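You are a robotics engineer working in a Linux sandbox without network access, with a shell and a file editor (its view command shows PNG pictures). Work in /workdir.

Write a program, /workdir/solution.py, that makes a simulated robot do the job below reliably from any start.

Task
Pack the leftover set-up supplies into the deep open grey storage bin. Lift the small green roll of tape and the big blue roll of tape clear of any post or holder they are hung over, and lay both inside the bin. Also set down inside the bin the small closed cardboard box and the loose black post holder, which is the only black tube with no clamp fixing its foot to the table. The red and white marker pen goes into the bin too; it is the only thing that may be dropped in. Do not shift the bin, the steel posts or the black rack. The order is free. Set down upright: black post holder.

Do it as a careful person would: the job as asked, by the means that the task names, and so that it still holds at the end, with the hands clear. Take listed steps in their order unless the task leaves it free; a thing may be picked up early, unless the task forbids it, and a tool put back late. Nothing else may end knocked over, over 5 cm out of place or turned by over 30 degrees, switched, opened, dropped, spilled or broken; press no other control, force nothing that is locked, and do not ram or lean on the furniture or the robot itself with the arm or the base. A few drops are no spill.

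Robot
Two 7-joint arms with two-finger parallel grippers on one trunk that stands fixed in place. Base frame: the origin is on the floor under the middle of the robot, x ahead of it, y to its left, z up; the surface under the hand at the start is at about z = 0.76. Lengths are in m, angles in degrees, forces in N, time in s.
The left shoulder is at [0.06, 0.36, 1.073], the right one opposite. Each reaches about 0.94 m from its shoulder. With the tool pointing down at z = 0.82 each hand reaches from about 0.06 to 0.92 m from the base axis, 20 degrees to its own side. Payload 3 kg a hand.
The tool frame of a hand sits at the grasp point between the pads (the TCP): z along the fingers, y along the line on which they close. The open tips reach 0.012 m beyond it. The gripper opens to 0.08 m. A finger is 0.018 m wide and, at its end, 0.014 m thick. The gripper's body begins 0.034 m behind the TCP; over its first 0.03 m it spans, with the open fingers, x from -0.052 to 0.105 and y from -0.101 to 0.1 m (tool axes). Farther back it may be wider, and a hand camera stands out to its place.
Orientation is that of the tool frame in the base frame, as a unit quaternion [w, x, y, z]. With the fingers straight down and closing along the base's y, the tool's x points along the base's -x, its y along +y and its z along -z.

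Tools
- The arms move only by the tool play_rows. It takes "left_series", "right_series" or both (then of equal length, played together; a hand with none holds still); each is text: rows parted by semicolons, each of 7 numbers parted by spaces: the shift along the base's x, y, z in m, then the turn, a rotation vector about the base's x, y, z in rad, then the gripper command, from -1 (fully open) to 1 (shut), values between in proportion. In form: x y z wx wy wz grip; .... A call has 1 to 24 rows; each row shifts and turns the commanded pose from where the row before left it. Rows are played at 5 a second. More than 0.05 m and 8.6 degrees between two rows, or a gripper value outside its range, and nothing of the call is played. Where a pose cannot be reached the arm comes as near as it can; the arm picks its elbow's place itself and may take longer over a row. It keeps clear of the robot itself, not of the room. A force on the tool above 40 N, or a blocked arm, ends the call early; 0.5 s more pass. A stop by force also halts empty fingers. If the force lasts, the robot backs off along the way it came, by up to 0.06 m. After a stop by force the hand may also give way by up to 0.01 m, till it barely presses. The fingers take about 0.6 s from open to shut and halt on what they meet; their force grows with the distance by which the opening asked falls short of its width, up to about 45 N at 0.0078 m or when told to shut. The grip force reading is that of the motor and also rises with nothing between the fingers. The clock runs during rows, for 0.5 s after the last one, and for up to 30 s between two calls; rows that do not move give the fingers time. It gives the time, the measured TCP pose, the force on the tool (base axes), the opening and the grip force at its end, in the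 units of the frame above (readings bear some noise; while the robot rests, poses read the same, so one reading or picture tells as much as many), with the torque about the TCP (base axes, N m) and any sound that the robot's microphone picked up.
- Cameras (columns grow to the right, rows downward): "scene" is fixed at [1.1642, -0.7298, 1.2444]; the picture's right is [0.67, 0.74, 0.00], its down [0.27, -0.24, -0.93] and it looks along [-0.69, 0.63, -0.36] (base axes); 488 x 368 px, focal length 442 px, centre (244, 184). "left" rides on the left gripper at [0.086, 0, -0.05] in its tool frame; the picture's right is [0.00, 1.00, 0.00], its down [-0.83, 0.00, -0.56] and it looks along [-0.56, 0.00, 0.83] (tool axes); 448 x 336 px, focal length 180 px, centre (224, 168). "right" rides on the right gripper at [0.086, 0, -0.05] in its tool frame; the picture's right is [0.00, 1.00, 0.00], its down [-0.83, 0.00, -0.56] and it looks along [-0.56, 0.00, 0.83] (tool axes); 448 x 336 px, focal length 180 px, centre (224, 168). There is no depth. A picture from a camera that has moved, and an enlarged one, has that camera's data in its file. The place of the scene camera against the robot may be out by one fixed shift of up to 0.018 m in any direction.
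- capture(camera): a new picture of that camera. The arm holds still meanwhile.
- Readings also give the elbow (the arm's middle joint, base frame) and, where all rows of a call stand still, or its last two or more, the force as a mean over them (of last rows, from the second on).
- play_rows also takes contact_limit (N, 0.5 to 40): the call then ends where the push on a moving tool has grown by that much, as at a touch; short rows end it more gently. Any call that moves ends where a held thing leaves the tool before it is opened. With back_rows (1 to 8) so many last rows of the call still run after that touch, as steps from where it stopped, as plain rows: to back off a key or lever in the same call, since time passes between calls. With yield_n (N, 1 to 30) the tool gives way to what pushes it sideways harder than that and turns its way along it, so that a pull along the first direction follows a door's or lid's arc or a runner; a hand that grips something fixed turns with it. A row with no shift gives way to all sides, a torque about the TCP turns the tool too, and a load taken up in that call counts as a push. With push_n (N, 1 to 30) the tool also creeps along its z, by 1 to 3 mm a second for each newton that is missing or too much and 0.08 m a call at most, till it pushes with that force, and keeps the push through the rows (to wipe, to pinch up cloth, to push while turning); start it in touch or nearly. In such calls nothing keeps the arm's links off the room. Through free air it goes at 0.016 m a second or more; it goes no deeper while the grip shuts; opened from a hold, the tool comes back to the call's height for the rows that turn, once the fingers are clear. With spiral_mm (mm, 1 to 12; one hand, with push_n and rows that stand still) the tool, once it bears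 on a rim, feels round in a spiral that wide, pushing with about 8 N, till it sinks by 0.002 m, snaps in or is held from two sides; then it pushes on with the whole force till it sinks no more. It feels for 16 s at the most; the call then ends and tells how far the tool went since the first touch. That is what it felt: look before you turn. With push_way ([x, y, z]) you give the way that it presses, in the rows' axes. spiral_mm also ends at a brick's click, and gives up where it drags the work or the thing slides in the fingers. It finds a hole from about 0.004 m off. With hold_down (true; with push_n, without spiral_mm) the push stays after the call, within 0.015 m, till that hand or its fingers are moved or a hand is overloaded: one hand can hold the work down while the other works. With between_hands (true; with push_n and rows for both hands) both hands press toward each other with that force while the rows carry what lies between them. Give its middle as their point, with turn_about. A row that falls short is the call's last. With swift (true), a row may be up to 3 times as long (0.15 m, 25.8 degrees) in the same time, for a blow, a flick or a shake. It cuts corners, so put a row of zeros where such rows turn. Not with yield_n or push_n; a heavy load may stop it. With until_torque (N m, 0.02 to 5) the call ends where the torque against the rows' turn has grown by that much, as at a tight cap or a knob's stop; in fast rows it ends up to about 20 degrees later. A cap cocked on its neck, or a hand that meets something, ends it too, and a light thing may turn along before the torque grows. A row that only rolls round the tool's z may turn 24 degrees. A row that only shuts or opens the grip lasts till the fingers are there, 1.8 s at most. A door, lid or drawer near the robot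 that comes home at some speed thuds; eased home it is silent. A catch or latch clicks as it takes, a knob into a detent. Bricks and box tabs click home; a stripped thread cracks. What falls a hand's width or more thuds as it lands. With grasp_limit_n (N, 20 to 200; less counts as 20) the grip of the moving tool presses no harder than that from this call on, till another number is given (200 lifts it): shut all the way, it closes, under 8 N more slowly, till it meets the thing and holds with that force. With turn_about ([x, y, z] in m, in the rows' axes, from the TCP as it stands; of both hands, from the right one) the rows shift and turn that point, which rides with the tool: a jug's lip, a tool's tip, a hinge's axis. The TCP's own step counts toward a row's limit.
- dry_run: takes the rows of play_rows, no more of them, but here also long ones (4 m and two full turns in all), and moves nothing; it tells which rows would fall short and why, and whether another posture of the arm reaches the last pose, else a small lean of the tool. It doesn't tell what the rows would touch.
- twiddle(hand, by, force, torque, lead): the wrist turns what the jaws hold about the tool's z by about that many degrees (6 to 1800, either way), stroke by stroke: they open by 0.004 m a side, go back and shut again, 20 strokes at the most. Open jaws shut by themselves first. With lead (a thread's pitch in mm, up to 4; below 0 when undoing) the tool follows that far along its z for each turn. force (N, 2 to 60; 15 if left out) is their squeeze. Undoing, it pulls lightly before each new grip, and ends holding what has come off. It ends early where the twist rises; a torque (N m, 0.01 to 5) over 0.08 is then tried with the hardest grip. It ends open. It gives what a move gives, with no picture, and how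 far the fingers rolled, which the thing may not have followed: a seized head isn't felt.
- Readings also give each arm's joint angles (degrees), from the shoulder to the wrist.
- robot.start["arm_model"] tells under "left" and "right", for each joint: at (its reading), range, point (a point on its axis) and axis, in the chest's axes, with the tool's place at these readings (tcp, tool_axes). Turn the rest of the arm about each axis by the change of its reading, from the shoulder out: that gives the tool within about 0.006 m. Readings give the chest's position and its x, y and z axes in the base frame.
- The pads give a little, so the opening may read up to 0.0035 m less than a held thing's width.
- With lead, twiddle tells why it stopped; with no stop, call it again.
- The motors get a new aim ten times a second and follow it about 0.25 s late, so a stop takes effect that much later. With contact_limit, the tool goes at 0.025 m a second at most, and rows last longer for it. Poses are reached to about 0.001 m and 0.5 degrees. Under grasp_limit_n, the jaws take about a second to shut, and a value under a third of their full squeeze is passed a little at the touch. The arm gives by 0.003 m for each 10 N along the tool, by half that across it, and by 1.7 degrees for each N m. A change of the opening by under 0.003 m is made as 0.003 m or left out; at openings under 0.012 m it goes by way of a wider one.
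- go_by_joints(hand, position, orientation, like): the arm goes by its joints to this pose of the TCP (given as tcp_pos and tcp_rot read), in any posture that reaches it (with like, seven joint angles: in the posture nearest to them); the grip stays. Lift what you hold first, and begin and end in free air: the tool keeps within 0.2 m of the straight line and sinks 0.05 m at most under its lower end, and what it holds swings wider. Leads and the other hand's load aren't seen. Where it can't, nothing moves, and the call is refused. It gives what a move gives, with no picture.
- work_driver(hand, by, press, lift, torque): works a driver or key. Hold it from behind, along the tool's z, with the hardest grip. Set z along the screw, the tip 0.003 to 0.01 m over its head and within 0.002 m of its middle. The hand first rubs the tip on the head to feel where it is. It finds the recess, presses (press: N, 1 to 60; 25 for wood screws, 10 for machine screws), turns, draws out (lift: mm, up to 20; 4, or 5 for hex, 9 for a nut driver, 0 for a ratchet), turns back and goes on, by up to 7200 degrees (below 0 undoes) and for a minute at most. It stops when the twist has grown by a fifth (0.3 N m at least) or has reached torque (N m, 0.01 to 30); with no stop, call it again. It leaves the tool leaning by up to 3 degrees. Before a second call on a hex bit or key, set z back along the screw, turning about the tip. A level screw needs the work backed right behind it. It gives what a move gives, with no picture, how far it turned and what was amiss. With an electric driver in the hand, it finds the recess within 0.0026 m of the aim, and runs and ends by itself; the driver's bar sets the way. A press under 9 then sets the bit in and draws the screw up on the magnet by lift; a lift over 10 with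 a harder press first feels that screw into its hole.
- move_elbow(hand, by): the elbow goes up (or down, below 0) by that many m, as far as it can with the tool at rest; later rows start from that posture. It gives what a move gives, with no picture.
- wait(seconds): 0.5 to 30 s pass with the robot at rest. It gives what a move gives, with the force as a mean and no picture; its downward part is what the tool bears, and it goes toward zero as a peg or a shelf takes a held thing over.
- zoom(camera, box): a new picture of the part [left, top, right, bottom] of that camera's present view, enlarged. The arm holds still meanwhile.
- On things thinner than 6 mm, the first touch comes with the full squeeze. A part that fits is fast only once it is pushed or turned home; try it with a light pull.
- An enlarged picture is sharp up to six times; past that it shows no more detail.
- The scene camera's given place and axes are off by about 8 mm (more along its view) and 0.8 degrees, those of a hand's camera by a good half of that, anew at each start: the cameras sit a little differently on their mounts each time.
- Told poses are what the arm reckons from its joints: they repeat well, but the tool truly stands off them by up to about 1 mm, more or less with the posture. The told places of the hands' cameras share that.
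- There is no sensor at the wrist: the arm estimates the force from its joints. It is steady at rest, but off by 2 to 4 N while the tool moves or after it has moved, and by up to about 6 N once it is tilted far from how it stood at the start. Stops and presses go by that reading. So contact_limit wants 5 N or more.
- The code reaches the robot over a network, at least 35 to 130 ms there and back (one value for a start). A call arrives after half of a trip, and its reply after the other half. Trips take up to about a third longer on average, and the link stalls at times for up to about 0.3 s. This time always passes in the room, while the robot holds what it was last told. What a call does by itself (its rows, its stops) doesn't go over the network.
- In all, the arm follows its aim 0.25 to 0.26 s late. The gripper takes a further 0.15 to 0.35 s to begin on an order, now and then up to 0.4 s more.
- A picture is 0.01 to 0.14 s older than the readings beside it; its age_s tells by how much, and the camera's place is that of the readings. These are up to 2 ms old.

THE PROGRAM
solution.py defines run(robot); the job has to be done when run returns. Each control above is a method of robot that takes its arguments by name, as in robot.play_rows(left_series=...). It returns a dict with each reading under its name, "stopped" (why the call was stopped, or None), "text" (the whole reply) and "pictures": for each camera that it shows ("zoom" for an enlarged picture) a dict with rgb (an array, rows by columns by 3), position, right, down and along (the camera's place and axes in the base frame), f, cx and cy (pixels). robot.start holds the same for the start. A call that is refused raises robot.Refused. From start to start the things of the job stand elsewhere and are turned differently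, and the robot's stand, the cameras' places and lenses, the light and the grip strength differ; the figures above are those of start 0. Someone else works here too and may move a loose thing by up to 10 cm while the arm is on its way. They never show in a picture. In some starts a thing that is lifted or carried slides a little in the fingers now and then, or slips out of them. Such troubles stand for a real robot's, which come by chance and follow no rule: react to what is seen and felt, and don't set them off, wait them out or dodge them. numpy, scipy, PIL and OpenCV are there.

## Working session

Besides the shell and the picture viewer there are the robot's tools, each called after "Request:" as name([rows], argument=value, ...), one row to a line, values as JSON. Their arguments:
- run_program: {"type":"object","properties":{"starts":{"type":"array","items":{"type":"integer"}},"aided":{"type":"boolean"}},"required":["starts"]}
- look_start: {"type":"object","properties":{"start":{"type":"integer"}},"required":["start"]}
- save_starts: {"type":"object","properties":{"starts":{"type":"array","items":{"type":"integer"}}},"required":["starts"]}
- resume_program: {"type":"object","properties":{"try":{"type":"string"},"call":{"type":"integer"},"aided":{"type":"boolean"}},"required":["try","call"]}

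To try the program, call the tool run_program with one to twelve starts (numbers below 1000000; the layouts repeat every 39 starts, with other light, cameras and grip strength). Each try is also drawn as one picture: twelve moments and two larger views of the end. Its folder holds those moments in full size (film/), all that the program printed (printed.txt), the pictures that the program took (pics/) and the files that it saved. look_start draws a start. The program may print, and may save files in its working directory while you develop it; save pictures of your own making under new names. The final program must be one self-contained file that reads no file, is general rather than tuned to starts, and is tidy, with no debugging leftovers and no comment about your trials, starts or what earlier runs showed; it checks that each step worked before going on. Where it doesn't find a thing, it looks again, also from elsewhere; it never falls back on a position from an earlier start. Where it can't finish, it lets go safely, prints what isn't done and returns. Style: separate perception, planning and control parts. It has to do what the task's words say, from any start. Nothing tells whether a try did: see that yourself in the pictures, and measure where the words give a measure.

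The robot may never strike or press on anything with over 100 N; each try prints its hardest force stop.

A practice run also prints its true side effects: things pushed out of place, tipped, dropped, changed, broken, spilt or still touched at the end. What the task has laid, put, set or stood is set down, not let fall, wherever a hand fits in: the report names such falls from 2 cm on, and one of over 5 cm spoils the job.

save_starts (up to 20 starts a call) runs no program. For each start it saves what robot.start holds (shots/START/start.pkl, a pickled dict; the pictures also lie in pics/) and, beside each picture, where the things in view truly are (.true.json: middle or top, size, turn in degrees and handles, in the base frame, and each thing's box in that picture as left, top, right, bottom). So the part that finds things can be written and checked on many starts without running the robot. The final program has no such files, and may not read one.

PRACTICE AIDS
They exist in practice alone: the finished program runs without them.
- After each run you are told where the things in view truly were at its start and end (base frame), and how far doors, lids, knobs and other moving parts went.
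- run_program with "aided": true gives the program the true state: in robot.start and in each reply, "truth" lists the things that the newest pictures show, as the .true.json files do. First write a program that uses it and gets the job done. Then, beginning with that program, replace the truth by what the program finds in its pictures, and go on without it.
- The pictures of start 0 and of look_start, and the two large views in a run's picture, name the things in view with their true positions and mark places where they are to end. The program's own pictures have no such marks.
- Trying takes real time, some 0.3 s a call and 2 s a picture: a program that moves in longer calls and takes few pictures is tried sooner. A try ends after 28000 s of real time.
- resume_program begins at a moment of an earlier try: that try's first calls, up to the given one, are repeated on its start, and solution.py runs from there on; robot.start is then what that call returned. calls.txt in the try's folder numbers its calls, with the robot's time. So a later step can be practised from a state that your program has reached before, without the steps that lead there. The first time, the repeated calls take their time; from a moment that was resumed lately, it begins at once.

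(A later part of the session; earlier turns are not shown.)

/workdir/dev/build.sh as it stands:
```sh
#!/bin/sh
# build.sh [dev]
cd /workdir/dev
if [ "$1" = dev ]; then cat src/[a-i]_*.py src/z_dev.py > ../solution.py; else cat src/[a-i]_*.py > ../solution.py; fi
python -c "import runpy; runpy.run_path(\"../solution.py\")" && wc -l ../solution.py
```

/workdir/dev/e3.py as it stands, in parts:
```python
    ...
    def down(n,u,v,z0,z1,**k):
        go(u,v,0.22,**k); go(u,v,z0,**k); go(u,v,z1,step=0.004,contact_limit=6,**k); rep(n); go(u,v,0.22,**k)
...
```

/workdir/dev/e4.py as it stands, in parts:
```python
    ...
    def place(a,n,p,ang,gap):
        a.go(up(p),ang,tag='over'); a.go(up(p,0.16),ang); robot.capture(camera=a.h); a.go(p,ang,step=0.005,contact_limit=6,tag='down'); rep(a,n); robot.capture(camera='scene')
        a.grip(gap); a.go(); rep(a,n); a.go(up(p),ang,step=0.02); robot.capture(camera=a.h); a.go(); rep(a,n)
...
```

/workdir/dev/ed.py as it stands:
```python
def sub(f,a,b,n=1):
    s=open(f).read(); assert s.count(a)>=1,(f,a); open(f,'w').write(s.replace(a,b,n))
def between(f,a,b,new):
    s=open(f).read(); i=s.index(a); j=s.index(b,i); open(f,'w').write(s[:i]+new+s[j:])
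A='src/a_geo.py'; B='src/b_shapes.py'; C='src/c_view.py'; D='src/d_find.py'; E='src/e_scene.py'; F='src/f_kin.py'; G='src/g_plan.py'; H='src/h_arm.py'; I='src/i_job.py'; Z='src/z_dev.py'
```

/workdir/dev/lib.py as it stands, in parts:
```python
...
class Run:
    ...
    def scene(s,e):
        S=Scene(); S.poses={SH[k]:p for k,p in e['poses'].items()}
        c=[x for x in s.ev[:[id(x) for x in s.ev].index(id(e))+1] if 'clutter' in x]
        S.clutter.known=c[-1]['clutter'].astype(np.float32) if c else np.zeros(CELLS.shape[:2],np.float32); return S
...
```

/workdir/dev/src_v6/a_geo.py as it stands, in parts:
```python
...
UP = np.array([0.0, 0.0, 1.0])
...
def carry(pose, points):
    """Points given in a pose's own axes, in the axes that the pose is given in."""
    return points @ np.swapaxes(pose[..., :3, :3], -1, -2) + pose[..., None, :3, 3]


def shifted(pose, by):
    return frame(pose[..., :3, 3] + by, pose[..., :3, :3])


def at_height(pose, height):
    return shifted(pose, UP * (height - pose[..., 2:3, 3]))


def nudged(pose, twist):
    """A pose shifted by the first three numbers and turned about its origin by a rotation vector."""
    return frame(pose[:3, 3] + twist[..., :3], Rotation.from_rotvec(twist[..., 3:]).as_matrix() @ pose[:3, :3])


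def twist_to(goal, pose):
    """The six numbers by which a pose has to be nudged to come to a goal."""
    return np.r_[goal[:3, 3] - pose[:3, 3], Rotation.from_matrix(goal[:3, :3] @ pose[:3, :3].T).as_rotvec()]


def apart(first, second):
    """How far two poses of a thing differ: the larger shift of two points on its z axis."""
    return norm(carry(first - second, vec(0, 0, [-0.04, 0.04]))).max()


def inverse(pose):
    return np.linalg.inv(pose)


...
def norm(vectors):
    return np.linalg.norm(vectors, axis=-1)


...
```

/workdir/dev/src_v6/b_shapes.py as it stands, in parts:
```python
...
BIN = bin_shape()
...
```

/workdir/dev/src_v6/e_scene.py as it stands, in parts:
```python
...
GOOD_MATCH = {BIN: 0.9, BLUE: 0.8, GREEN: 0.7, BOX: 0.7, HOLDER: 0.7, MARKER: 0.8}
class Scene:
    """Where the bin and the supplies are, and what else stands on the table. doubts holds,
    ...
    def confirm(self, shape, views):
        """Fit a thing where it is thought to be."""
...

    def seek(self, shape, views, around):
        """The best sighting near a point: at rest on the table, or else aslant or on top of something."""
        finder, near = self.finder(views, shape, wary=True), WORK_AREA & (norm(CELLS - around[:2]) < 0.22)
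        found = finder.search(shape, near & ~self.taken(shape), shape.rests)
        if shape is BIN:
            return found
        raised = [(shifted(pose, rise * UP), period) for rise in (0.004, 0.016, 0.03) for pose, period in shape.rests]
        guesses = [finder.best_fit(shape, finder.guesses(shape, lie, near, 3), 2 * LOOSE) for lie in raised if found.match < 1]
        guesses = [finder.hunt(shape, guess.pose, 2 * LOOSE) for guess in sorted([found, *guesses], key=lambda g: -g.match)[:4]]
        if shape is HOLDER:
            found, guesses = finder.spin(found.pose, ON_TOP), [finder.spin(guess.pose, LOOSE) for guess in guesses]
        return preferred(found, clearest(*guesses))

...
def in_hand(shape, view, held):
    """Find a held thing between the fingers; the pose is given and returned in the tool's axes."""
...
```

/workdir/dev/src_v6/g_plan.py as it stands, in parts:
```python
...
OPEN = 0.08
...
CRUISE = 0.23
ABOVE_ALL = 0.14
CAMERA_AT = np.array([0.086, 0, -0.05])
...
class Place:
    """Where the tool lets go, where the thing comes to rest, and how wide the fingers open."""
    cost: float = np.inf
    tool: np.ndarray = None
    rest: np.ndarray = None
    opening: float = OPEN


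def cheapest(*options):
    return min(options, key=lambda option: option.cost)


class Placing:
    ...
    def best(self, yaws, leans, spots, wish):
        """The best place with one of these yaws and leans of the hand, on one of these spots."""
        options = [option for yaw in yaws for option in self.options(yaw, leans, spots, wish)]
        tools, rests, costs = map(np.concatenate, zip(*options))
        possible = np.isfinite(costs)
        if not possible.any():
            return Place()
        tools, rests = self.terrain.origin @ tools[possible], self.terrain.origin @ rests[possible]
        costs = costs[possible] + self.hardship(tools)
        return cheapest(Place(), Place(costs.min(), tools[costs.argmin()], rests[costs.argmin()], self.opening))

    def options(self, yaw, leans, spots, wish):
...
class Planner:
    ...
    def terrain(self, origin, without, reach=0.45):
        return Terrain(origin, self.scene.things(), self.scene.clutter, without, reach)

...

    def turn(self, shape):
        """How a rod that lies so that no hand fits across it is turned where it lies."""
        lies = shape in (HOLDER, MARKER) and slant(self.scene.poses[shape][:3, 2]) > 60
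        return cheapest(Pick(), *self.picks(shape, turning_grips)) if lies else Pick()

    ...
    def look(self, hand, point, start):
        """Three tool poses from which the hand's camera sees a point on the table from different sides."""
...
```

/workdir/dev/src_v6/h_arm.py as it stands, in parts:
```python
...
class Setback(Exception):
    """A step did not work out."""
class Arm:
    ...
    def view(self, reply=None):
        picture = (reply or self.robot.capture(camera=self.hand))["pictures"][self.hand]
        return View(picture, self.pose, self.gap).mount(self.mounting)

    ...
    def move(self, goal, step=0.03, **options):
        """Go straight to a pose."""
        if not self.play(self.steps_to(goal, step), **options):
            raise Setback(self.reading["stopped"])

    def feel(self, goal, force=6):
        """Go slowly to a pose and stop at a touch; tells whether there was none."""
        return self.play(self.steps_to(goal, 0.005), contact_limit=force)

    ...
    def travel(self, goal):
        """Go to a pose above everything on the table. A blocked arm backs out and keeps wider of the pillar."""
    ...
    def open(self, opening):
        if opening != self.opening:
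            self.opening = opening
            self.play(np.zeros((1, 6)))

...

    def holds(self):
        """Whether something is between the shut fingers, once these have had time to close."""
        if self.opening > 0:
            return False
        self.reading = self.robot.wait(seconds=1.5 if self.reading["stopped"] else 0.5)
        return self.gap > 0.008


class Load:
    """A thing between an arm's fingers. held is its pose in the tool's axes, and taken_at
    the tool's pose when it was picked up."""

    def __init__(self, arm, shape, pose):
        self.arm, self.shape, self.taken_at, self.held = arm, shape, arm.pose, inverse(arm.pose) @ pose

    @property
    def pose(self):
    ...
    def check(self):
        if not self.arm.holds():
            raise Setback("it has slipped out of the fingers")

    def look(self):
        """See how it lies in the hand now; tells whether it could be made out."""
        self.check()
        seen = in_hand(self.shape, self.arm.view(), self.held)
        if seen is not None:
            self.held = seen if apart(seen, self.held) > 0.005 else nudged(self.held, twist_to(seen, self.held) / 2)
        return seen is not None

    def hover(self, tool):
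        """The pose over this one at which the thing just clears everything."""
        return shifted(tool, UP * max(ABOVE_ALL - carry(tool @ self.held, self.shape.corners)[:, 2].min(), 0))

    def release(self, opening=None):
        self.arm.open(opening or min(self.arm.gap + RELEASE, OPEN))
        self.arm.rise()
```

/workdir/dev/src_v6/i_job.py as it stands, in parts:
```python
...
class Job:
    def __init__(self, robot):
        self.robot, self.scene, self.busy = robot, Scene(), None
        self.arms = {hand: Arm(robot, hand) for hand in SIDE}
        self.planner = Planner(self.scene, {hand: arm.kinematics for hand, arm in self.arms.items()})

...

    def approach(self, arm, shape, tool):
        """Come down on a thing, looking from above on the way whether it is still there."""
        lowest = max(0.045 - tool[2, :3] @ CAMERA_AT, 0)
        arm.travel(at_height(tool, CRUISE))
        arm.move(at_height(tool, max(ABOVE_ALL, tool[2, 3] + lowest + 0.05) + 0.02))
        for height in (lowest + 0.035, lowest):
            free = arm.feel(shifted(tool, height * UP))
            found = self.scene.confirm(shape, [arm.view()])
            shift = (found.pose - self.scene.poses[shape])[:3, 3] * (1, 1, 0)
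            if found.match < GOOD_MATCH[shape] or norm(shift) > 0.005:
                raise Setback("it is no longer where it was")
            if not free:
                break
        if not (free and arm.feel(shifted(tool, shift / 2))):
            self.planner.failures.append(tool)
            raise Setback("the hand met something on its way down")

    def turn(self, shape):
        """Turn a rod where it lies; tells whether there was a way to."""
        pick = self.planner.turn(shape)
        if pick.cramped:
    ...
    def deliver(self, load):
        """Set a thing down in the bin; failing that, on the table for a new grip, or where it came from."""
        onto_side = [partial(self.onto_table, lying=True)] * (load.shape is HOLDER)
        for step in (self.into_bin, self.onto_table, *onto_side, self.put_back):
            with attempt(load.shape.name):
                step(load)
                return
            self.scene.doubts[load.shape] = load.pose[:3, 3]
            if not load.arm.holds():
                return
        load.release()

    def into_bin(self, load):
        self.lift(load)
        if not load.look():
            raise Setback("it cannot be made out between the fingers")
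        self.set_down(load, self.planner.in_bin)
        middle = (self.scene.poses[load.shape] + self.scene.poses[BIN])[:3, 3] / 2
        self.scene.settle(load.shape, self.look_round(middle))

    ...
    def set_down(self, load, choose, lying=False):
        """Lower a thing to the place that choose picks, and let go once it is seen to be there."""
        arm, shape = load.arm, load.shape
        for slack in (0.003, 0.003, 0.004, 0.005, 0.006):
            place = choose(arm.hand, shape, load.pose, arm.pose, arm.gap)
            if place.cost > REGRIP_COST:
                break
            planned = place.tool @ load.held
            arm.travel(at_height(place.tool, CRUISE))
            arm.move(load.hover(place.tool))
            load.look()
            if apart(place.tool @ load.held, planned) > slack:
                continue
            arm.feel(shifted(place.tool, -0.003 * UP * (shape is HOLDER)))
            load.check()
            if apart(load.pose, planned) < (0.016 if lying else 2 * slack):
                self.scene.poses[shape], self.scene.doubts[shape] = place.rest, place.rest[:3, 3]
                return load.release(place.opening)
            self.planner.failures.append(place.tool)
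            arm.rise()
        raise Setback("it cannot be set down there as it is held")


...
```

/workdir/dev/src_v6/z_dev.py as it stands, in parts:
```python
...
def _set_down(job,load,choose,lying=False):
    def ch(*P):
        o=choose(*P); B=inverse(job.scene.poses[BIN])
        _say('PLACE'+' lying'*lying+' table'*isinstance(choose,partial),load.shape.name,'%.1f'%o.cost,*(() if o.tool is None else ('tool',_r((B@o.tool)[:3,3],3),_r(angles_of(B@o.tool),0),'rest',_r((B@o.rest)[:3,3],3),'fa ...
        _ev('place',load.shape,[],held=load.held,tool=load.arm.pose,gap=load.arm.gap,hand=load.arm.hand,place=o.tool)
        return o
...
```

```bash
cd /workdir/dev; python - <<'E'
from ed import *
# planning: the pose down to which there is room to spare
sub(G,'''    """Where the tool lets go, where the thing comes to rest, and how wide the fingers open."""
    cost: float = np.inf
    tool: np.ndarray = None
    rest: np.ndarray = None
    opening: float = OPEN
''','''    """Where the tool lets go, where the thing comes to rest, how wide the fingers open,
    and from where on the tool has to feel its way down."""
    cost: float = np.inf
    tool: np.ndarray = None
    rest: np.ndarray = None
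    opening: float = OPEN
    over: np.ndarray = None
''')
sub(G,'''        return cheapest(Place(), Place(costs.min(), tools[costs.argmin()], rests[costs.argmin()], self.opening))
''','''        best = costs.argmin()
        return cheapest(Place(), Place(costs[best], tools[best], rests[best], self.opening, self.over(tools[best])))

    def over(self, tool):
        """The pose above this one down to which hand and thing have room to spare."""
        points = carry(inverse(self.terrain.origin) @ tool, np.vstack([self.hand, self.body]) + self.held[:3, 3])
        return shifted(tool, UP * (max(self.terrain.lowest(points, np.zeros((1, 2)), 0.008)[0], 0) + 0.015))
''')
# arm
between(H,'    def holds(self):','class Load:','''    def holds(self, doubtful=False):
        """Whether something is between the shut fingers; in doubt, once these have had time to close."""
        if self.opening > 0:
            return False
        if doubtful or self.reading["stopped"]:
            self.reading = self.robot.wait(seconds=1.5)
        return self.gap > 0.008


''')
between(H,'    def look(self):','    def release(','''    def look(self, view):
        """See how it lies in the hand now; tells whether it could be made out."""
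        self.check()
        seen = in_hand(self.shape, view, self.held)
        if seen is not None:
            self.held = seen if apart(seen, self.held) > 0.005 else nudged(self.held, twist_to(seen, self.held) / 2)
        return seen is not None

''')
sub(E,'''    def seek(self, shape, views, around):''','''    def drift(self, shape, view):
        """The small shift with which one view shows a thing; None if it does not show it in its place."""
        found = self.confirm(shape, [view])
        shift = (found.pose - self.poses[shape])[:3, 3] * (1, 1, 0)
        return shift if found.match >= GOOD_MATCH[shape] and norm(shift) <= 0.005 else None

    def seek(self, shape, views, around):''')
sub(I,'self.robot, self.scene, self.busy = robot, Scene(), None','self.robot, self.scene, self.busy, self.missed = robot, Scene(), None, {}')
between(I,'    def approach(','    def turn(','''    def approach(self, arm, shape, tool):
        """Come down on a thing, looking on the way whether it is still there. One that was missed like this,
        and then found again in the same place, is merely hidden from the hand's camera."""
        pose, lowest = self.scene.poses[shape], max(0.045 - tool[2, :3] @ CAMERA_AT, 0)
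        hidden = shape in self.missed and apart(self.missed[shape], pose) < 0.005
        arm.travel(at_height(tool, CRUISE))
        arm.move(at_height(tool, max(ABOVE_ALL, tool[2, 3] + lowest + 0.05) + 0.02))
        for height in (lowest + 0.035, lowest):
            free = arm.feel(shifted(tool, height * UP))
            shift = np.zeros(3) if hidden else self.scene.drift(shape, arm.view())
            if shift is None:
                self.missed[shape] = pose
                raise Setback("it is not to be seen where it was")
            if not free:
                break
        if not (free and arm.feel(shifted(tool, shift / 2))):
            self.planner.failures.append(tool)
            raise Setback("the hand met something on its way down")

''')
sub(I,'if not load.arm.holds():','if not load.arm.holds(doubtful=True):')
sub(I,'if not load.look():','if not load.look(load.arm.view()):')
sub(I,'''            arm.move(load.hover(place.tool))
            load.look()
            if apart(place.tool @ load.held, planned) > slack:
                continue
''','''            view = arm.view()
            seen = load.look(view)
            if apart(place.tool @ load.held, planned) > slack:
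                continue
            if seen and self.scene.drift(BIN, view) is not None:
                arm.move(place.over, 0.02)
''')
sub(Z,"'fall %.0f'%(1000*(o.tool@load.held-o.rest)[2,3])","'fall %.0f'%(1000*(o.tool@load.held-o.rest)[2,3]),'over %.0f'%(1000*(o.over-o.tool)[2,3])")
E
grep -n "hover\|ABOVE_ALL" src/*.py
```

```text
src/g_plan.py:11:ABOVE_ALL = 0.14
src/h_arm.py:77:        if norm(twist_to(goal, self.pose) * (1, 1, 0, 0.1, 0.1, 0.1)) < 0.015 and self.pose[2, 3] > ABOVE_ALL:
src/i_job.py:129:        arm.move(at_height(tool, max(ABOVE_ALL, tool[2, 3] + lowest + 0.05) + 0.02))
```

```bash
cd /workdir/dev; ./build.sh dev
```

```text
1916 ../solution.py
```

Request:
run_program(starts=[234,235,238,242,244,249,254,258,259,261], aided=true)

```text
start 234: the program ran to its end; ended at 491 s after 282 calls; force stops 0; side effects: none; picture: runs/029_start234/film.png
truly, at the start (base frame, m): masking tape middle [0.57, 0.033, 0.772], turned -90.0 degrees; parts bin top [0.524, -0.217, 0.764], turned 83.0 degrees; short screw box middle [0.673, -0.514, 0.785], turned -178.0 degrees; insulating tape middle [0.71, 0.235, 0.784], turned -90.0 degrees; tall post holder middle [0.565, 0.05, 0.795], turned -90.0 degrees; marker pen middle [0.618, 0.269, 0.769], turned 62.0 degrees; parts bin middle [0.524, -0.217, 0.822], turned 83.0 degrees; upper mirror knob middle [0.717, 0.018, 0.862], turned to 0.0 degrees (shut 0.0, open 120.0); lower mirror knob middle [0.741, 0.042, 0.828], turned to 0.0 degrees (shut 0.0, open 120.0); long optical post middle [0.71, 0.229, 0.803], turned -90.0 degrees; short optical post middle [0.71, 0.19, 0.791], turned -90.0 degrees; post rack middle [0.71, 0.17, 0.773], turned -90.0 degrees; medium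 optical post middle [0.8, 0.12, 0.79], turned -90.0 degrees; freshly glued mirror middle [0.8, 0.2, 0.768], turned -80.0 degrees; beam shutter middle [0.76, -0.442, 0.865], slid to 0.0 (shut 0.0, open 0.025); freshly glued glass cube middle [0.79, 0.27, 0.775], turned -105.0 degrees
truly, at the end (base frame, m): masking tape middle [0.492, -0.225, 0.789], turned -17.0 degrees; parts bin top [0.524, -0.217, 0.764], turned 83.0 degrees; short screw box middle [0.585, -0.243, 0.789], turned -103.0 degrees; insulating tape middle [0.463, -0.194, 0.773], turned 144.0 degrees; tall post holder middle [0.591, -0.178, 0.799], turned 93.0 degrees; marker pen middle [0.486, -0.237, 0.809], turned -15.0 degrees; parts bin middle [0.524, -0.217, 0.822], turned 83.0 degrees
truly, parts that move: upper mirror knob turns from 0 (shut) to 120 (open) degrees: 0 at the start, 0 to 0 on the way, 0 at the end; lower mirror knob turns from 0 (shut) to 120 (open) degrees: 0 at the start, 0 to 0 on the way, 0 at the end; beam shutter slides from 0 (shut) to 25 (open) mm: 0 at the start, 0 to 0 on the way, 0 at the end; filter wheel turns from 0 (shut) to 270 (open) degrees: 0 at the start, 0 to 0 on the way, 0 at the end; waveplate lever turns from 0 (shut) to 46 (open) degrees: -0 at the start, -0 to -0 on the way, -0 at the end
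Everything is in the bin.

start 235: the program ran to its end; ended at 500 s after 297 calls; force stops 0; side effects: none; picture: runs/029_start235/film.png
truly, at the start (base frame, m): masking tape middle [0.52, 0.083, 0.772], turned -90.0 degrees; parts bin top [0.482, -0.167, 0.764], turned -162.0 degrees; short screw box middle [0.426, -0.465, 0.785], turned 137.0 degrees; insulating tape middle [0.66, 0.285, 0.784], turned -90.0 degrees; tall post holder middle [0.515, 0.1, 0.795], turned -90.0 degrees; marker pen middle [0.541, 0.356, 0.769], turned -95.0 degrees; parts bin middle [0.482, -0.167, 0.822], turned -162.0 degrees; upper mirror knob middle [0.667, 0.068, 0.862], turned to 0.0 degrees (shut 0.0, open 120.0); lower mirror knob middle [0.691, 0.092, 0.828], turned to 0.0 degrees (shut 0.0, open 120.0); short optical post middle [0.66, 0.24, 0.791], turned -90.0 degrees; long optical post middle [0.66, 0.279, 0.803], turned -90.0 degrees; post rack middle [0.66, 0.22, 0.773], turned -90.0 degrees; medium optical post middle [0.75, 0.17, 0.79], turned -90.0 degrees; waveplate lever middle [0.714, -0.129, 0.854], turned to -0.0 degrees (shut 0.0, open 46.0); beam shutter middle [0.71, -0.392, 0.865], slid to 0.0 (shut 0.0, open 0.025); freshly glued mirror middle [0.75, 0.25, 0.768], turned -80.0 degrees
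truly, at the end (base frame, m): masking tape middle [0.487, -0.208, 0.776], turned -77.0 degrees; parts bin top [0.482, -0.167, 0.764], turned -162.0 degrees; short screw box middle [0.446, -0.123, 0.789], turned -162.0 degrees; insulating tape middle [0.488, -0.208, 0.773], turned -139.0 degrees; tall post holder middle [0.504, -0.092, 0.799], turned -151.0 degrees; marker pen middle [0.503, -0.208, 0.799], turned -90.0 degrees; parts bin middle [0.482, -0.167, 0.822], turned -162.0 degrees
truly, parts that move: upper mirror knob turns from 0 (shut) to 120 (open) degrees: 0 at the start, 0 to 0 on the way, 0 at the end; lower mirror knob turns from 0 (shut) to 120 (open) degrees: 0 at the start, 0 to 0 on the way, 0 at the end; waveplate lever turns from 0 (shut) to 46 (open) degrees: -0 at the start, -0 to -0 on the way, -0 at the end; beam shutter slides from 0 (shut) to 25 (open) mm: 0 at the start, 0 to 0 on the way, 0 at the end; filter wheel turns from 0 (shut) to 270 (open) degrees: 0 at the start, 0 to 0 on the way, 0 at the end; meter hold button slides from 0 (shut) to 4 (open) mm: -0 at the start, -0 to -0 on the way, -0 at the end; laser key switch turns from 0 (shut) to 90 (open) degrees: 0 at the start, 0 to 0 on the way, 0 at the end
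Everything is in the bin.

start 238: the program ran to its end; ended at 593 s after 337 calls; force stops 0; side effects: none; picture: runs/029_start238/film.png
truly, at the start (base frame, m): masking tape middle [0.72, 0.083, 0.772], turned -90.0 degrees; parts bin top [0.646, -0.163, 0.764], turned -10.0 degrees; short screw box middle [0.707, -0.364, 0.785], turned 70.0 degrees; insulating tape middle [0.86, 0.285, 0.784], turned -90.0 degrees; tall post holder middle [0.715, 0.1, 0.795], turned -90.0 degrees; marker pen middle [0.841, 0.423, 0.769], turned 149.0 degrees; parts bin middle [0.646, -0.163, 0.822], turned -10.0 degrees; upper mirror knob middle [0.867, 0.068, 0.862], turned to 0.0 degrees (shut 0.0, open 120.0)
truly, at the end (base frame, m): masking tape middle [0.66, -0.128, 0.776], turned -28.0 degrees; parts bin top [0.646, -0.163, 0.764], turned -10.0 degrees; short screw box middle [0.616, -0.215, 0.789], turned 169.0 degrees; insulating tape middle [0.66, -0.126, 0.773], turned -38.0 degrees; tall post holder middle [0.685, -0.229, 0.799], turned -3.0 degrees; marker pen middle [0.656, -0.12, 0.798], turned 89.0 degrees; parts bin middle [0.646, -0.163, 0.822], turned -10.0 degrees
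truly, parts that move: upper mirror knob turns from 0 (shut) to 120 (open) degrees: 0 at the start, 0 to 0 on the way, 0 at the end; lower mirror knob turns from 0 (shut) to 120 (open) degrees: 0 at the start, 0 to 0 on the way, 0 at the end; waveplate lever turns from 0 (shut) to 46 (open) degrees: -0 at the start, -0 to -0 on the way, -0 at the end; filter wheel turns from 0 (shut) to 270 (open) degrees: 0 at the start, 0 to 0 on the way, 0 at the end; beam shutter slides from 0 (shut) to 25 (open) mm: 0 at the start, 0 to 0 on the way, 0 at the end; pump button slides from 0 (shut) to 4 (open) mm: -0 at the start, -0 to -0 on the way, -0 at the end; pump line valve knob turns from 0 (shut) to 90 (open) degrees: 0 at the start, 0 to 0 on the way, 0 at the end
Everything is in the bin.

start 242: the program ran to its end; ended at 499 s after 292 calls; force stops 0; side effects: none; picture: runs/029_start242/film.png
truly, at the start (base frame, m): masking tape middle [0.57, 0.133, 0.772], turned -90.0 degrees; parts bin top [0.503, -0.152, 0.764], turned -77.0 degrees; short screw box middle [0.605, -0.459, 0.785], turned 6.0 degrees; insulating tape middle [0.71, 0.335, 0.784], turned -90.0 degrees; tall post holder middle [0.565, 0.15, 0.795], turned -90.0 degrees; marker pen middle [0.432, 0.413, 0.769], turned -107.0 degrees; parts bin middle [0.503, -0.152, 0.822], turned -77.0 degrees; upper mirror knob middle [0.717, 0.118, 0.862], turned to 0.0 degrees (shut 0.0, open 120.0); lower mirror knob middle [0.741, 0.142, 0.828], turned to 0.0 degrees (shut 0.0, open 120.0); long optical post middle [0.71, 0.329, 0.803], turned -90.0 degrees; short optical post middle [0.71, 0.29, 0.791], turned -90.0 degrees; post rack middle [0.71, 0.27, 0.773], turned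 -90.0 degrees
truly, at the end (base frame, m): masking tape middle [0.541, -0.135, 0.776], turned -180.0 degrees; parts bin top [0.503, -0.152, 0.764], turned -77.0 degrees; short screw box middle [0.457, -0.183, 0.789], turned 105.0 degrees; insulating tape middle [0.541, -0.136, 0.773], turned 89.0 degrees; tall post holder middle [0.431, -0.124, 0.799], turned -63.0 degrees; marker pen middle [0.55, -0.155, 0.797], turned -6.0 degrees; parts bin middle [0.503, -0.152, 0.822], turned -77.0 degrees
truly, parts that move: upper mirror knob turns from 0 (shut) to 120 (open) degrees: 0 at the start, 0 to 0 on the way, 0 at the end; lower mirror knob turns from 0 (shut) to 120 (open) degrees: 0 at the start, 0 to 0 on the way, 0 at the end; waveplate lever turns from 0 (shut) to 46 (open) degrees: -0 at the start, -0 to -0 on the way, -0 at the end; filter wheel turns from 0 (shut) to 270 (open) degrees: 0 at the start, 0 to 0 on the way, 0 at the end; beam shutter slides from 0 (shut) to 25 (open) mm: 0 at the start, 0 to 0 on the way, 0 at the end; laser key switch turns from 0 (shut) to 90 (open) degrees: 0 at the start, 0 to 0 on the way, 0 at the end; pump laser shutter slides from 0 (shut) to 40 (open) mm: 40 at the start, 40 to 40 on the way, 40 at the end
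Everything is in the bin.

start 244: the program ran to its end; ended at 466 s after 271 calls; force stops 0; side effects: none; picture: runs/029_start244/film.png
truly, at the start (base frame, m): masking tape middle [0.62, 0.183, 0.772], turned -90.0 degrees; parts bin top [0.578, -0.107, 0.764], turned 17.0 degrees; short screw box middle [0.634, -0.309, 0.785], turned -70.0 degrees; insulating tape middle [0.76, 0.385, 0.784], turned -90.0 degrees; tall post holder middle [0.616, 0.2, 0.795], turned -90.0 degrees; marker pen middle [0.584, 0.492, 0.769], turned 8.0 degrees; parts bin middle [0.578, -0.107, 0.822], turned 17.0 degrees; beam shutter middle [0.81, -0.292, 0.865], slid to 0.0 (shut 0.0, open 0.025); filter wheel middle [0.834, -0.218, 0.845], turned to 0.0 degrees (shut 0.0, open 270.0); waveplate lever middle [0.814, -0.029, 0.854], turned to -0.0 degrees (shut 0.0, open 46.0); long optical post middle [0.76, 0.379, 0.803], turned -90.0 degrees; short optical post middle [0.76, 0.34, 0.791], turned -90.0 degrees; upper mirror knob middle [0.767, 0.168, 0.862], turned to 0.0 degrees (shut 0.0, open 120.0); hex key middle [0.735, -0.14, 0.762], turned -90.0 degrees; post rack middle [0.76, 0.32, 0.773], turned -90.0 degrees; lower mirror knob middle [0.791, 0.192, 0.828], turned to 0.0 degrees (shut 0.0, open 120.0)
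truly, at the end (base frame, m): masking tape middle [0.576, -0.071, 0.776], turned 107.0 degrees; parts bin top [0.578, -0.107, 0.764], turned 17.0 degrees; short screw box middle [0.576, -0.166, 0.789], turned 14.0 degrees; insulating tape middle [0.574, -0.071, 0.773], turned 37.0 degrees; tall post holder middle [0.641, -0.152, 0.799], turned 25.0 degrees; marker pen middle [0.564, -0.068, 0.798], turned -72.0 degrees; parts bin middle [0.578, -0.107, 0.822], turned 17.0 degrees
truly, parts that move: beam shutter slides from 0 (shut) to 25 (open) mm: 0 at the start, 0 to 0 on the way, 0 at the end; filter wheel turns from 0 (shut) to 270 (open) degrees: 0 at the start, 0 to 0 on the way, 0 at the end; waveplate lever turns from 0 (shut) to 46 (open) degrees: -0 at the start, -0 to -0 on the way, -0 at the end; upper mirror knob turns from 0 (shut) to 120 (open) degrees: 0 at the start, 0 to 0 on the way, 0 at the end; lower mirror knob turns from 0 (shut) to 120 (open) degrees: 0 at the start, 0 to 0 on the way, 0 at the end
Everything is in the bin.

start 249: the program ran to its end; ended at 529 s after 307 calls; force stops 0; side effects: none; picture: runs/029_start249/film.png
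truly, at the start (base frame, m): masking tape middle [0.57, 0.033, 0.772], turned -90.0 degrees; parts bin top [0.471, -0.167, 0.764], turned 175.0 degrees; short screw box middle [0.478, -0.546, 0.785], turned -79.0 degrees; insulating tape middle [0.71, 0.235, 0.784], turned -90.0 degrees; tall post holder middle [0.565, 0.05, 0.795], turned -90.0 degrees; marker pen middle [0.477, 0.384, 0.769], turned 70.0 degrees; parts bin middle [0.471, -0.167, 0.822], turned 175.0 degrees; upper mirror knob middle [0.717, 0.018, 0.862], turned to 0.0 degrees (shut 0.0, open 120.0); beam shutter middle [0.76, -0.442, 0.865], slid to 0.0 (shut 0.0, open 0.025); long optical post middle [0.71, 0.229, 0.803], turned -90.0 degrees; short optical post middle [0.71, 0.19, 0.791], turned -90.0 degrees; lower mirror knob middle [0.741, 0.042, 0.828], turned to 0.0 degrees (shut 0.0, open 120.0); filter wheel middle [0.784, -0.368, 0.845], turned to 0.0 degrees (shut 0.0, open 270.0); post rack middle [0.71, 0.17, 0.773], turned -90.0 degrees; waveplate lever middle [0.764, -0.179, 0.854], turned to -0.0 degrees (shut 0.0, open 46.0); hex key middle [0.685, -0.29, 0.762], turned -90.0 degrees
truly, at the end (base frame, m): masking tape middle [0.458, -0.195, 0.776], turned -91.0 degrees; parts bin top [0.471, -0.167, 0.764], turned 175.0 degrees; short screw box middle [0.455, -0.099, 0.789], turned -3.0 degrees; insulating tape middle [0.459, -0.199, 0.773], turned -167.0 degrees; tall post holder middle [0.52, -0.106, 0.799], turned -172.0 degrees; marker pen middle [0.467, -0.202, 0.798], turned -107.0 degrees; parts bin middle [0.471, -0.167, 0.822], turned 175.0 degrees
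truly, parts that move: upper mirror knob turns from 0 (shut) to 120 (open) degrees: 0 at the start, 0 to 0 on the way, 0 at the end; beam shutter slides from 0 (shut) to 25 (open) mm: 0 at the start, 0 to 0 on the way, 0 at the end; lower mirror knob turns from 0 (shut) to 120 (open) degrees: 0 at the start, 0 to 0 on the way, 0 at the end; filter wheel turns from 0 (shut) to 270 (open) degrees: 0 at the start, 0 to 0 on the way, 0 at the end; waveplate lever turns from 0 (shut) to 46 (open) degrees: -0 at the start, -0 to -0 on the way, -0 at the end; pump laser shutter slides from 0 (shut) to 40 (open) mm: 40 at the start, 40 to 40 on the way, 40 at the end
blue tape: it is not to be seen where it was
Everything is in the bin.

start 254: the program ran to its end; ended at 505 s after 304 calls; force stops 0; side effects: none; picture: runs/029_start254/film.png
truly, at the start (base frame, m): masking tape middle [0.57, 0.233, 0.772], turned -90.0 degrees; parts bin top [0.503, 0.008, 0.764], turned 89.0 degrees; short screw box middle [0.568, -0.347, 0.785], turned -144.0 degrees; insulating tape middle [0.71, 0.435, 0.784], turned -90.0 degrees; tall post holder middle [0.566, 0.25, 0.795], turned -90.0 degrees; marker pen middle [0.46, 0.334, 0.769], turned 105.0 degrees; parts bin middle [0.503, 0.008, 0.822], turned 89.0 degrees; beam shutter middle [0.76, -0.242, 0.865], slid to 0.0 (shut 0.0, open 0.025); upper mirror knob middle [0.717, 0.218, 0.862], turned to 0.0 degrees (shut 0.0, open 120.0); filter wheel middle [0.784, -0.168, 0.845], turned to 0.0 degrees (shut 0.0, open 270.0); lower mirror knob middle [0.741, 0.242, 0.828], turned to 0.0 degrees (shut 0.0, open 120.0); long optical post middle [0.71, 0.429, 0.803], turned -90.0 degrees; waveplate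 lever middle [0.764, 0.021, 0.854], turned to -0.0 degrees (shut 0.0, open 46.0); short optical post middle [0.71, 0.39, 0.791], turned -90.0 degrees; hex key middle [0.685, -0.09, 0.762], turned -90.0 degrees
truly, at the end (base frame, m): masking tape middle [0.473, 0.011, 0.776], turned 154.0 degrees; parts bin top [0.503, 0.008, 0.764], turned 89.0 degrees; short screw box middle [0.568, -0.015, 0.789], turned -93.0 degrees; insulating tape middle [0.472, 0.013, 0.773], turned 124.0 degrees; tall post holder middle [0.566, 0.053, 0.799], turned 97.0 degrees; marker pen middle [0.463, 0.009, 0.798], turned -176.0 degrees; parts bin middle [0.503, 0.008, 0.822], turned 89.0 degrees
truly, parts that move: beam shutter slides from 0 (shut) to 25 (open) mm: 0 at the start, 0 to 0 on the way, 0 at the end; upper mirror knob turns from 0 (shut) to 120 (open) degrees: 0 at the start, 0 to 0 on the way, 0 at the end; filter wheel turns from 0 (shut) to 270 (open) degrees: 0 at the start, 0 to 0 on the way, 0 at the end; lower mirror knob turns from 0 (shut) to 120 (open) degrees: 0 at the start, 0 to 0 on the way, 0 at the end; waveplate lever turns from 0 (shut) to 46 (open) degrees: -0 at the start, -0 to -0 on the way, -0 at the end
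Everything is in the bin.

start 258: the program ran to its end; ended at 496 s after 282 calls; force stops 0; side effects: none; picture: runs/029_start258/film.png
truly, at the start (base frame, m): masking tape middle [0.72, 0.083, 0.772], turned -90.0 degrees; parts bin top [0.656, -0.148, 0.764], turned -137.0 degrees; short screw box middle [0.811, -0.432, 0.785], turned -43.0 degrees; insulating tape middle [0.86, 0.285, 0.784], turned -90.0 degrees; tall post holder middle [0.715, 0.1, 0.795], turned -90.0 degrees; marker pen middle [0.717, 0.388, 0.769], turned -162.0 degrees; parts bin middle [0.656, -0.148, 0.822], turned -137.0 degrees
truly, at the end (base frame, m): masking tape middle [0.683, -0.167, 0.776], turned -98.0 degrees; parts bin top [0.656, -0.148, 0.764], turned -137.0 degrees; short screw box middle [0.6, -0.117, 0.789], turned 44.0 degrees; insulating tape middle [0.687, -0.168, 0.773], turned 4.0 degrees; tall post holder middle [0.649, -0.072, 0.799], turned -123.0 degrees; marker pen middle [0.682, -0.178, 0.798], turned -31.0 degrees; parts bin middle [0.656, -0.148, 0.822], turned -137.0 degrees
truly, parts that move: upper mirror knob turns from 0 (shut) to 120 (open) degrees: 0 at the start, 0 to 0 on the way, 0 at the end; lower mirror knob turns from 0 (shut) to 120 (open) degrees: 0 at the start, 0 to 0 on the way, 0 at the end; waveplate lever turns from 0 (shut) to 46 (open) degrees: -0 at the start, -0 to -0 on the way, -0 at the end; filter wheel turns from 0 (shut) to 270 (open) degrees: 0 at the start, 0 to 0 on the way, 0 at the end; beam shutter slides from 0 (shut) to 25 (open) mm: 0 at the start, 0 to 0 on the way, 0 at the end; laser emergency stop slides from 0 (shut) to 6 (open) mm: 0 at the start, 0 to 0 on the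 way, 0 at the end; pump laser shutter slides from 0 (shut) to 40 (open) mm: 40 at the start, 40 to 40 on the way, 40 at the end
Everything is in the bin.

start 259: the program ran to its end; ended at 657 s after 427 calls; force stops 0; side effects: none; picture: runs/029_start259/film.png
truly, at the start (base frame, m): masking tape middle [0.52, 0.233, 0.772], turned -90.0 degrees; parts bin top [0.459, -0.003, 0.764], turned 125.0 degrees; short screw box middle [0.616, -0.233, 0.785], turned -84.0 degrees; insulating tape middle [0.66, 0.435, 0.784], turned -90.0 degrees; tall post holder middle [0.515, 0.25, 0.795], turned -90.0 degrees; marker pen middle [0.566, 0.459, 0.769], turned -74.0 degrees; parts bin middle [0.459, -0.003, 0.822], turned 125.0 degrees; upper mirror knob middle [0.667, 0.218, 0.862], turned to 0.0 degrees (shut 0.0, open 120.0); waveplate lever middle [0.714, 0.022, 0.854], turned to -0.0 degrees (shut 0.0, open 46.0); lower mirror knob middle [0.691, 0.242, 0.828], turned to 0.0 degrees (shut 0.0, open 120.0); beam shutter middle [0.71, -0.242, 0.865], slid to 0.0 (shut 0.0, open 0.025); filter wheel middle [0.734, -0.168, 0.845], turned to 0.0 degrees (shut 0.0, open 270.0); short optical post middle [0.66, 0.39, 0.791], turned -90.0 degrees; long optical post middle [0.66, 0.429, 0.803], turned -90.0 degrees; hex key middle [0.635, -0.09, 0.762], turned -90.0 degrees; post rack middle [0.66, 0.37, 0.773], turned -90.0 degrees
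truly, at the end (base frame, m): masking tape middle [0.425, -0.014, 0.776], turned -147.0 degrees; parts bin top [0.459, -0.003, 0.764], turned 125.0 degrees; short screw box middle [0.518, 0.019, 0.789], turned 128.0 degrees; insulating tape middle [0.423, -0.015, 0.773], turned 144.0 degrees; tall post holder middle [0.48, 0.074, 0.799], turned 131.0 degrees; marker pen middle [0.427, -0.029, 0.797], turned 44.0 degrees; parts bin middle [0.459, -0.003, 0.822], turned 125.0 degrees
truly, parts that move: upper mirror knob turns from 0 (shut) to 120 (open) degrees: 0 at the start, 0 to 0 on the way, 0 at the end; waveplate lever turns from 0 (shut) to 46 (open) degrees: -0 at the start, -0 to -0 on the way, -0 at the end; lower mirror knob turns from 0 (shut) to 120 (open) degrees: 0 at the start, 0 to 0 on the way, 0 at the end; beam shutter slides from 0 (shut) to 25 (open) mm: 0 at the start, 0 to 0 on the way, 0 at the end; filter wheel turns from 0 (shut) to 270 (open) degrees: 0 at the start, 0 to 0 on the way, 0 at the end; laser key switch turns from 0 (shut) to 90 (open) degrees: 0 at the start, 0 to 0 on the way, 0 at the end; meter hold button slides from 0 (shut) to 4 (open) mm: -0 at the start, -0 to -0 on the way, -0 at the end; emission button slides from 0 (shut) to 4 (open) mm: -0 at the start, -0 to -0 on the way, -0 at the end
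green tape: stopped (right hand): the arm was blocked; the commanded pose is now the measured one
box: it is not to be seen where it was
Everything is in the bin.

start 261: the program ran to its end; ended at 489 s after 294 calls; force stops 0; side effects: none; picture: runs/029_start261/film.png
truly, at the start (base frame, m): masking tape middle [0.57, 0.033, 0.772], turned -90.0 degrees; parts bin top [0.503, -0.176, 0.764], turned -7.0 degrees; short screw box middle [0.441, -0.495, 0.785], turned 26.0 degrees; insulating tape middle [0.71, 0.235, 0.784], turned -90.0 degrees; tall post holder middle [0.565, 0.05, 0.795], turned -90.0 degrees; marker pen middle [0.585, 0.367, 0.769], turned -144.0 degrees; parts bin middle [0.503, -0.176, 0.822], turned -7.0 degrees; upper mirror knob middle [0.717, 0.018, 0.862], turned to 0.0 degrees (shut 0.0, open 120.0); long optical post middle [0.71, 0.229, 0.803], turned -90.0 degrees; short optical post middle [0.71, 0.19, 0.791], turned -90.0 degrees; lower mirror knob middle [0.741, 0.042, 0.828], turned to 0.0 degrees (shut 0.0, open 120.0); post rack middle [0.71, 0.17, 0.773], turned -90.0 degrees; hex key middle [0.685, -0.29, 0.762], turned -90.0 degrees; beam shutter middle [0.76, -0.442, 0.865], slid to 0.0 (shut 0.0, open 0.025); waveplate lever middle [0.764, -0.178, 0.854], turned to -0.0 degrees (shut 0.0, open 46.0); medium optical post middle [0.8, 0.12, 0.79], turned -90.0 degrees
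truly, at the end (base frame, m): masking tape middle [0.517, -0.143, 0.776], turned 80.0 degrees; parts bin top [0.503, -0.176, 0.764], turned -7.0 degrees; short screw box middle [0.515, -0.24, 0.789], turned 170.0 degrees; insulating tape middle [0.515, -0.14, 0.773], turned 14.0 degrees; tall post holder middle [0.449, -0.234, 0.799], turned 5.0 degrees; marker pen middle [0.512, -0.138, 0.799], turned -101.0 degrees; parts bin middle [0.503, -0.176, 0.822], turned -7.0 degrees
truly, parts that move: upper mirror knob turns from 0 (shut) to 120 (open) degrees: 0 at the start, 0 to 0 on the way, 0 at the end; lower mirror knob turns from 0 (shut) to 120 (open) degrees: 0 at the start, 0 to 0 on the way, 0 at the end; beam shutter slides from 0 (shut) to 25 (open) mm: 0 at the start, 0 to 0 on the way, 0 at the end; waveplate lever turns from 0 (shut) to 46 (open) degrees: -0 at the start, -0 to -0 on the way, -0 at the end; filter wheel turns from 0 (shut) to 270 (open) degrees: 0 at the start, 0 to 0 on the way, 0 at the end
box: it is not to be seen where it was
Everything is in the bin.
```

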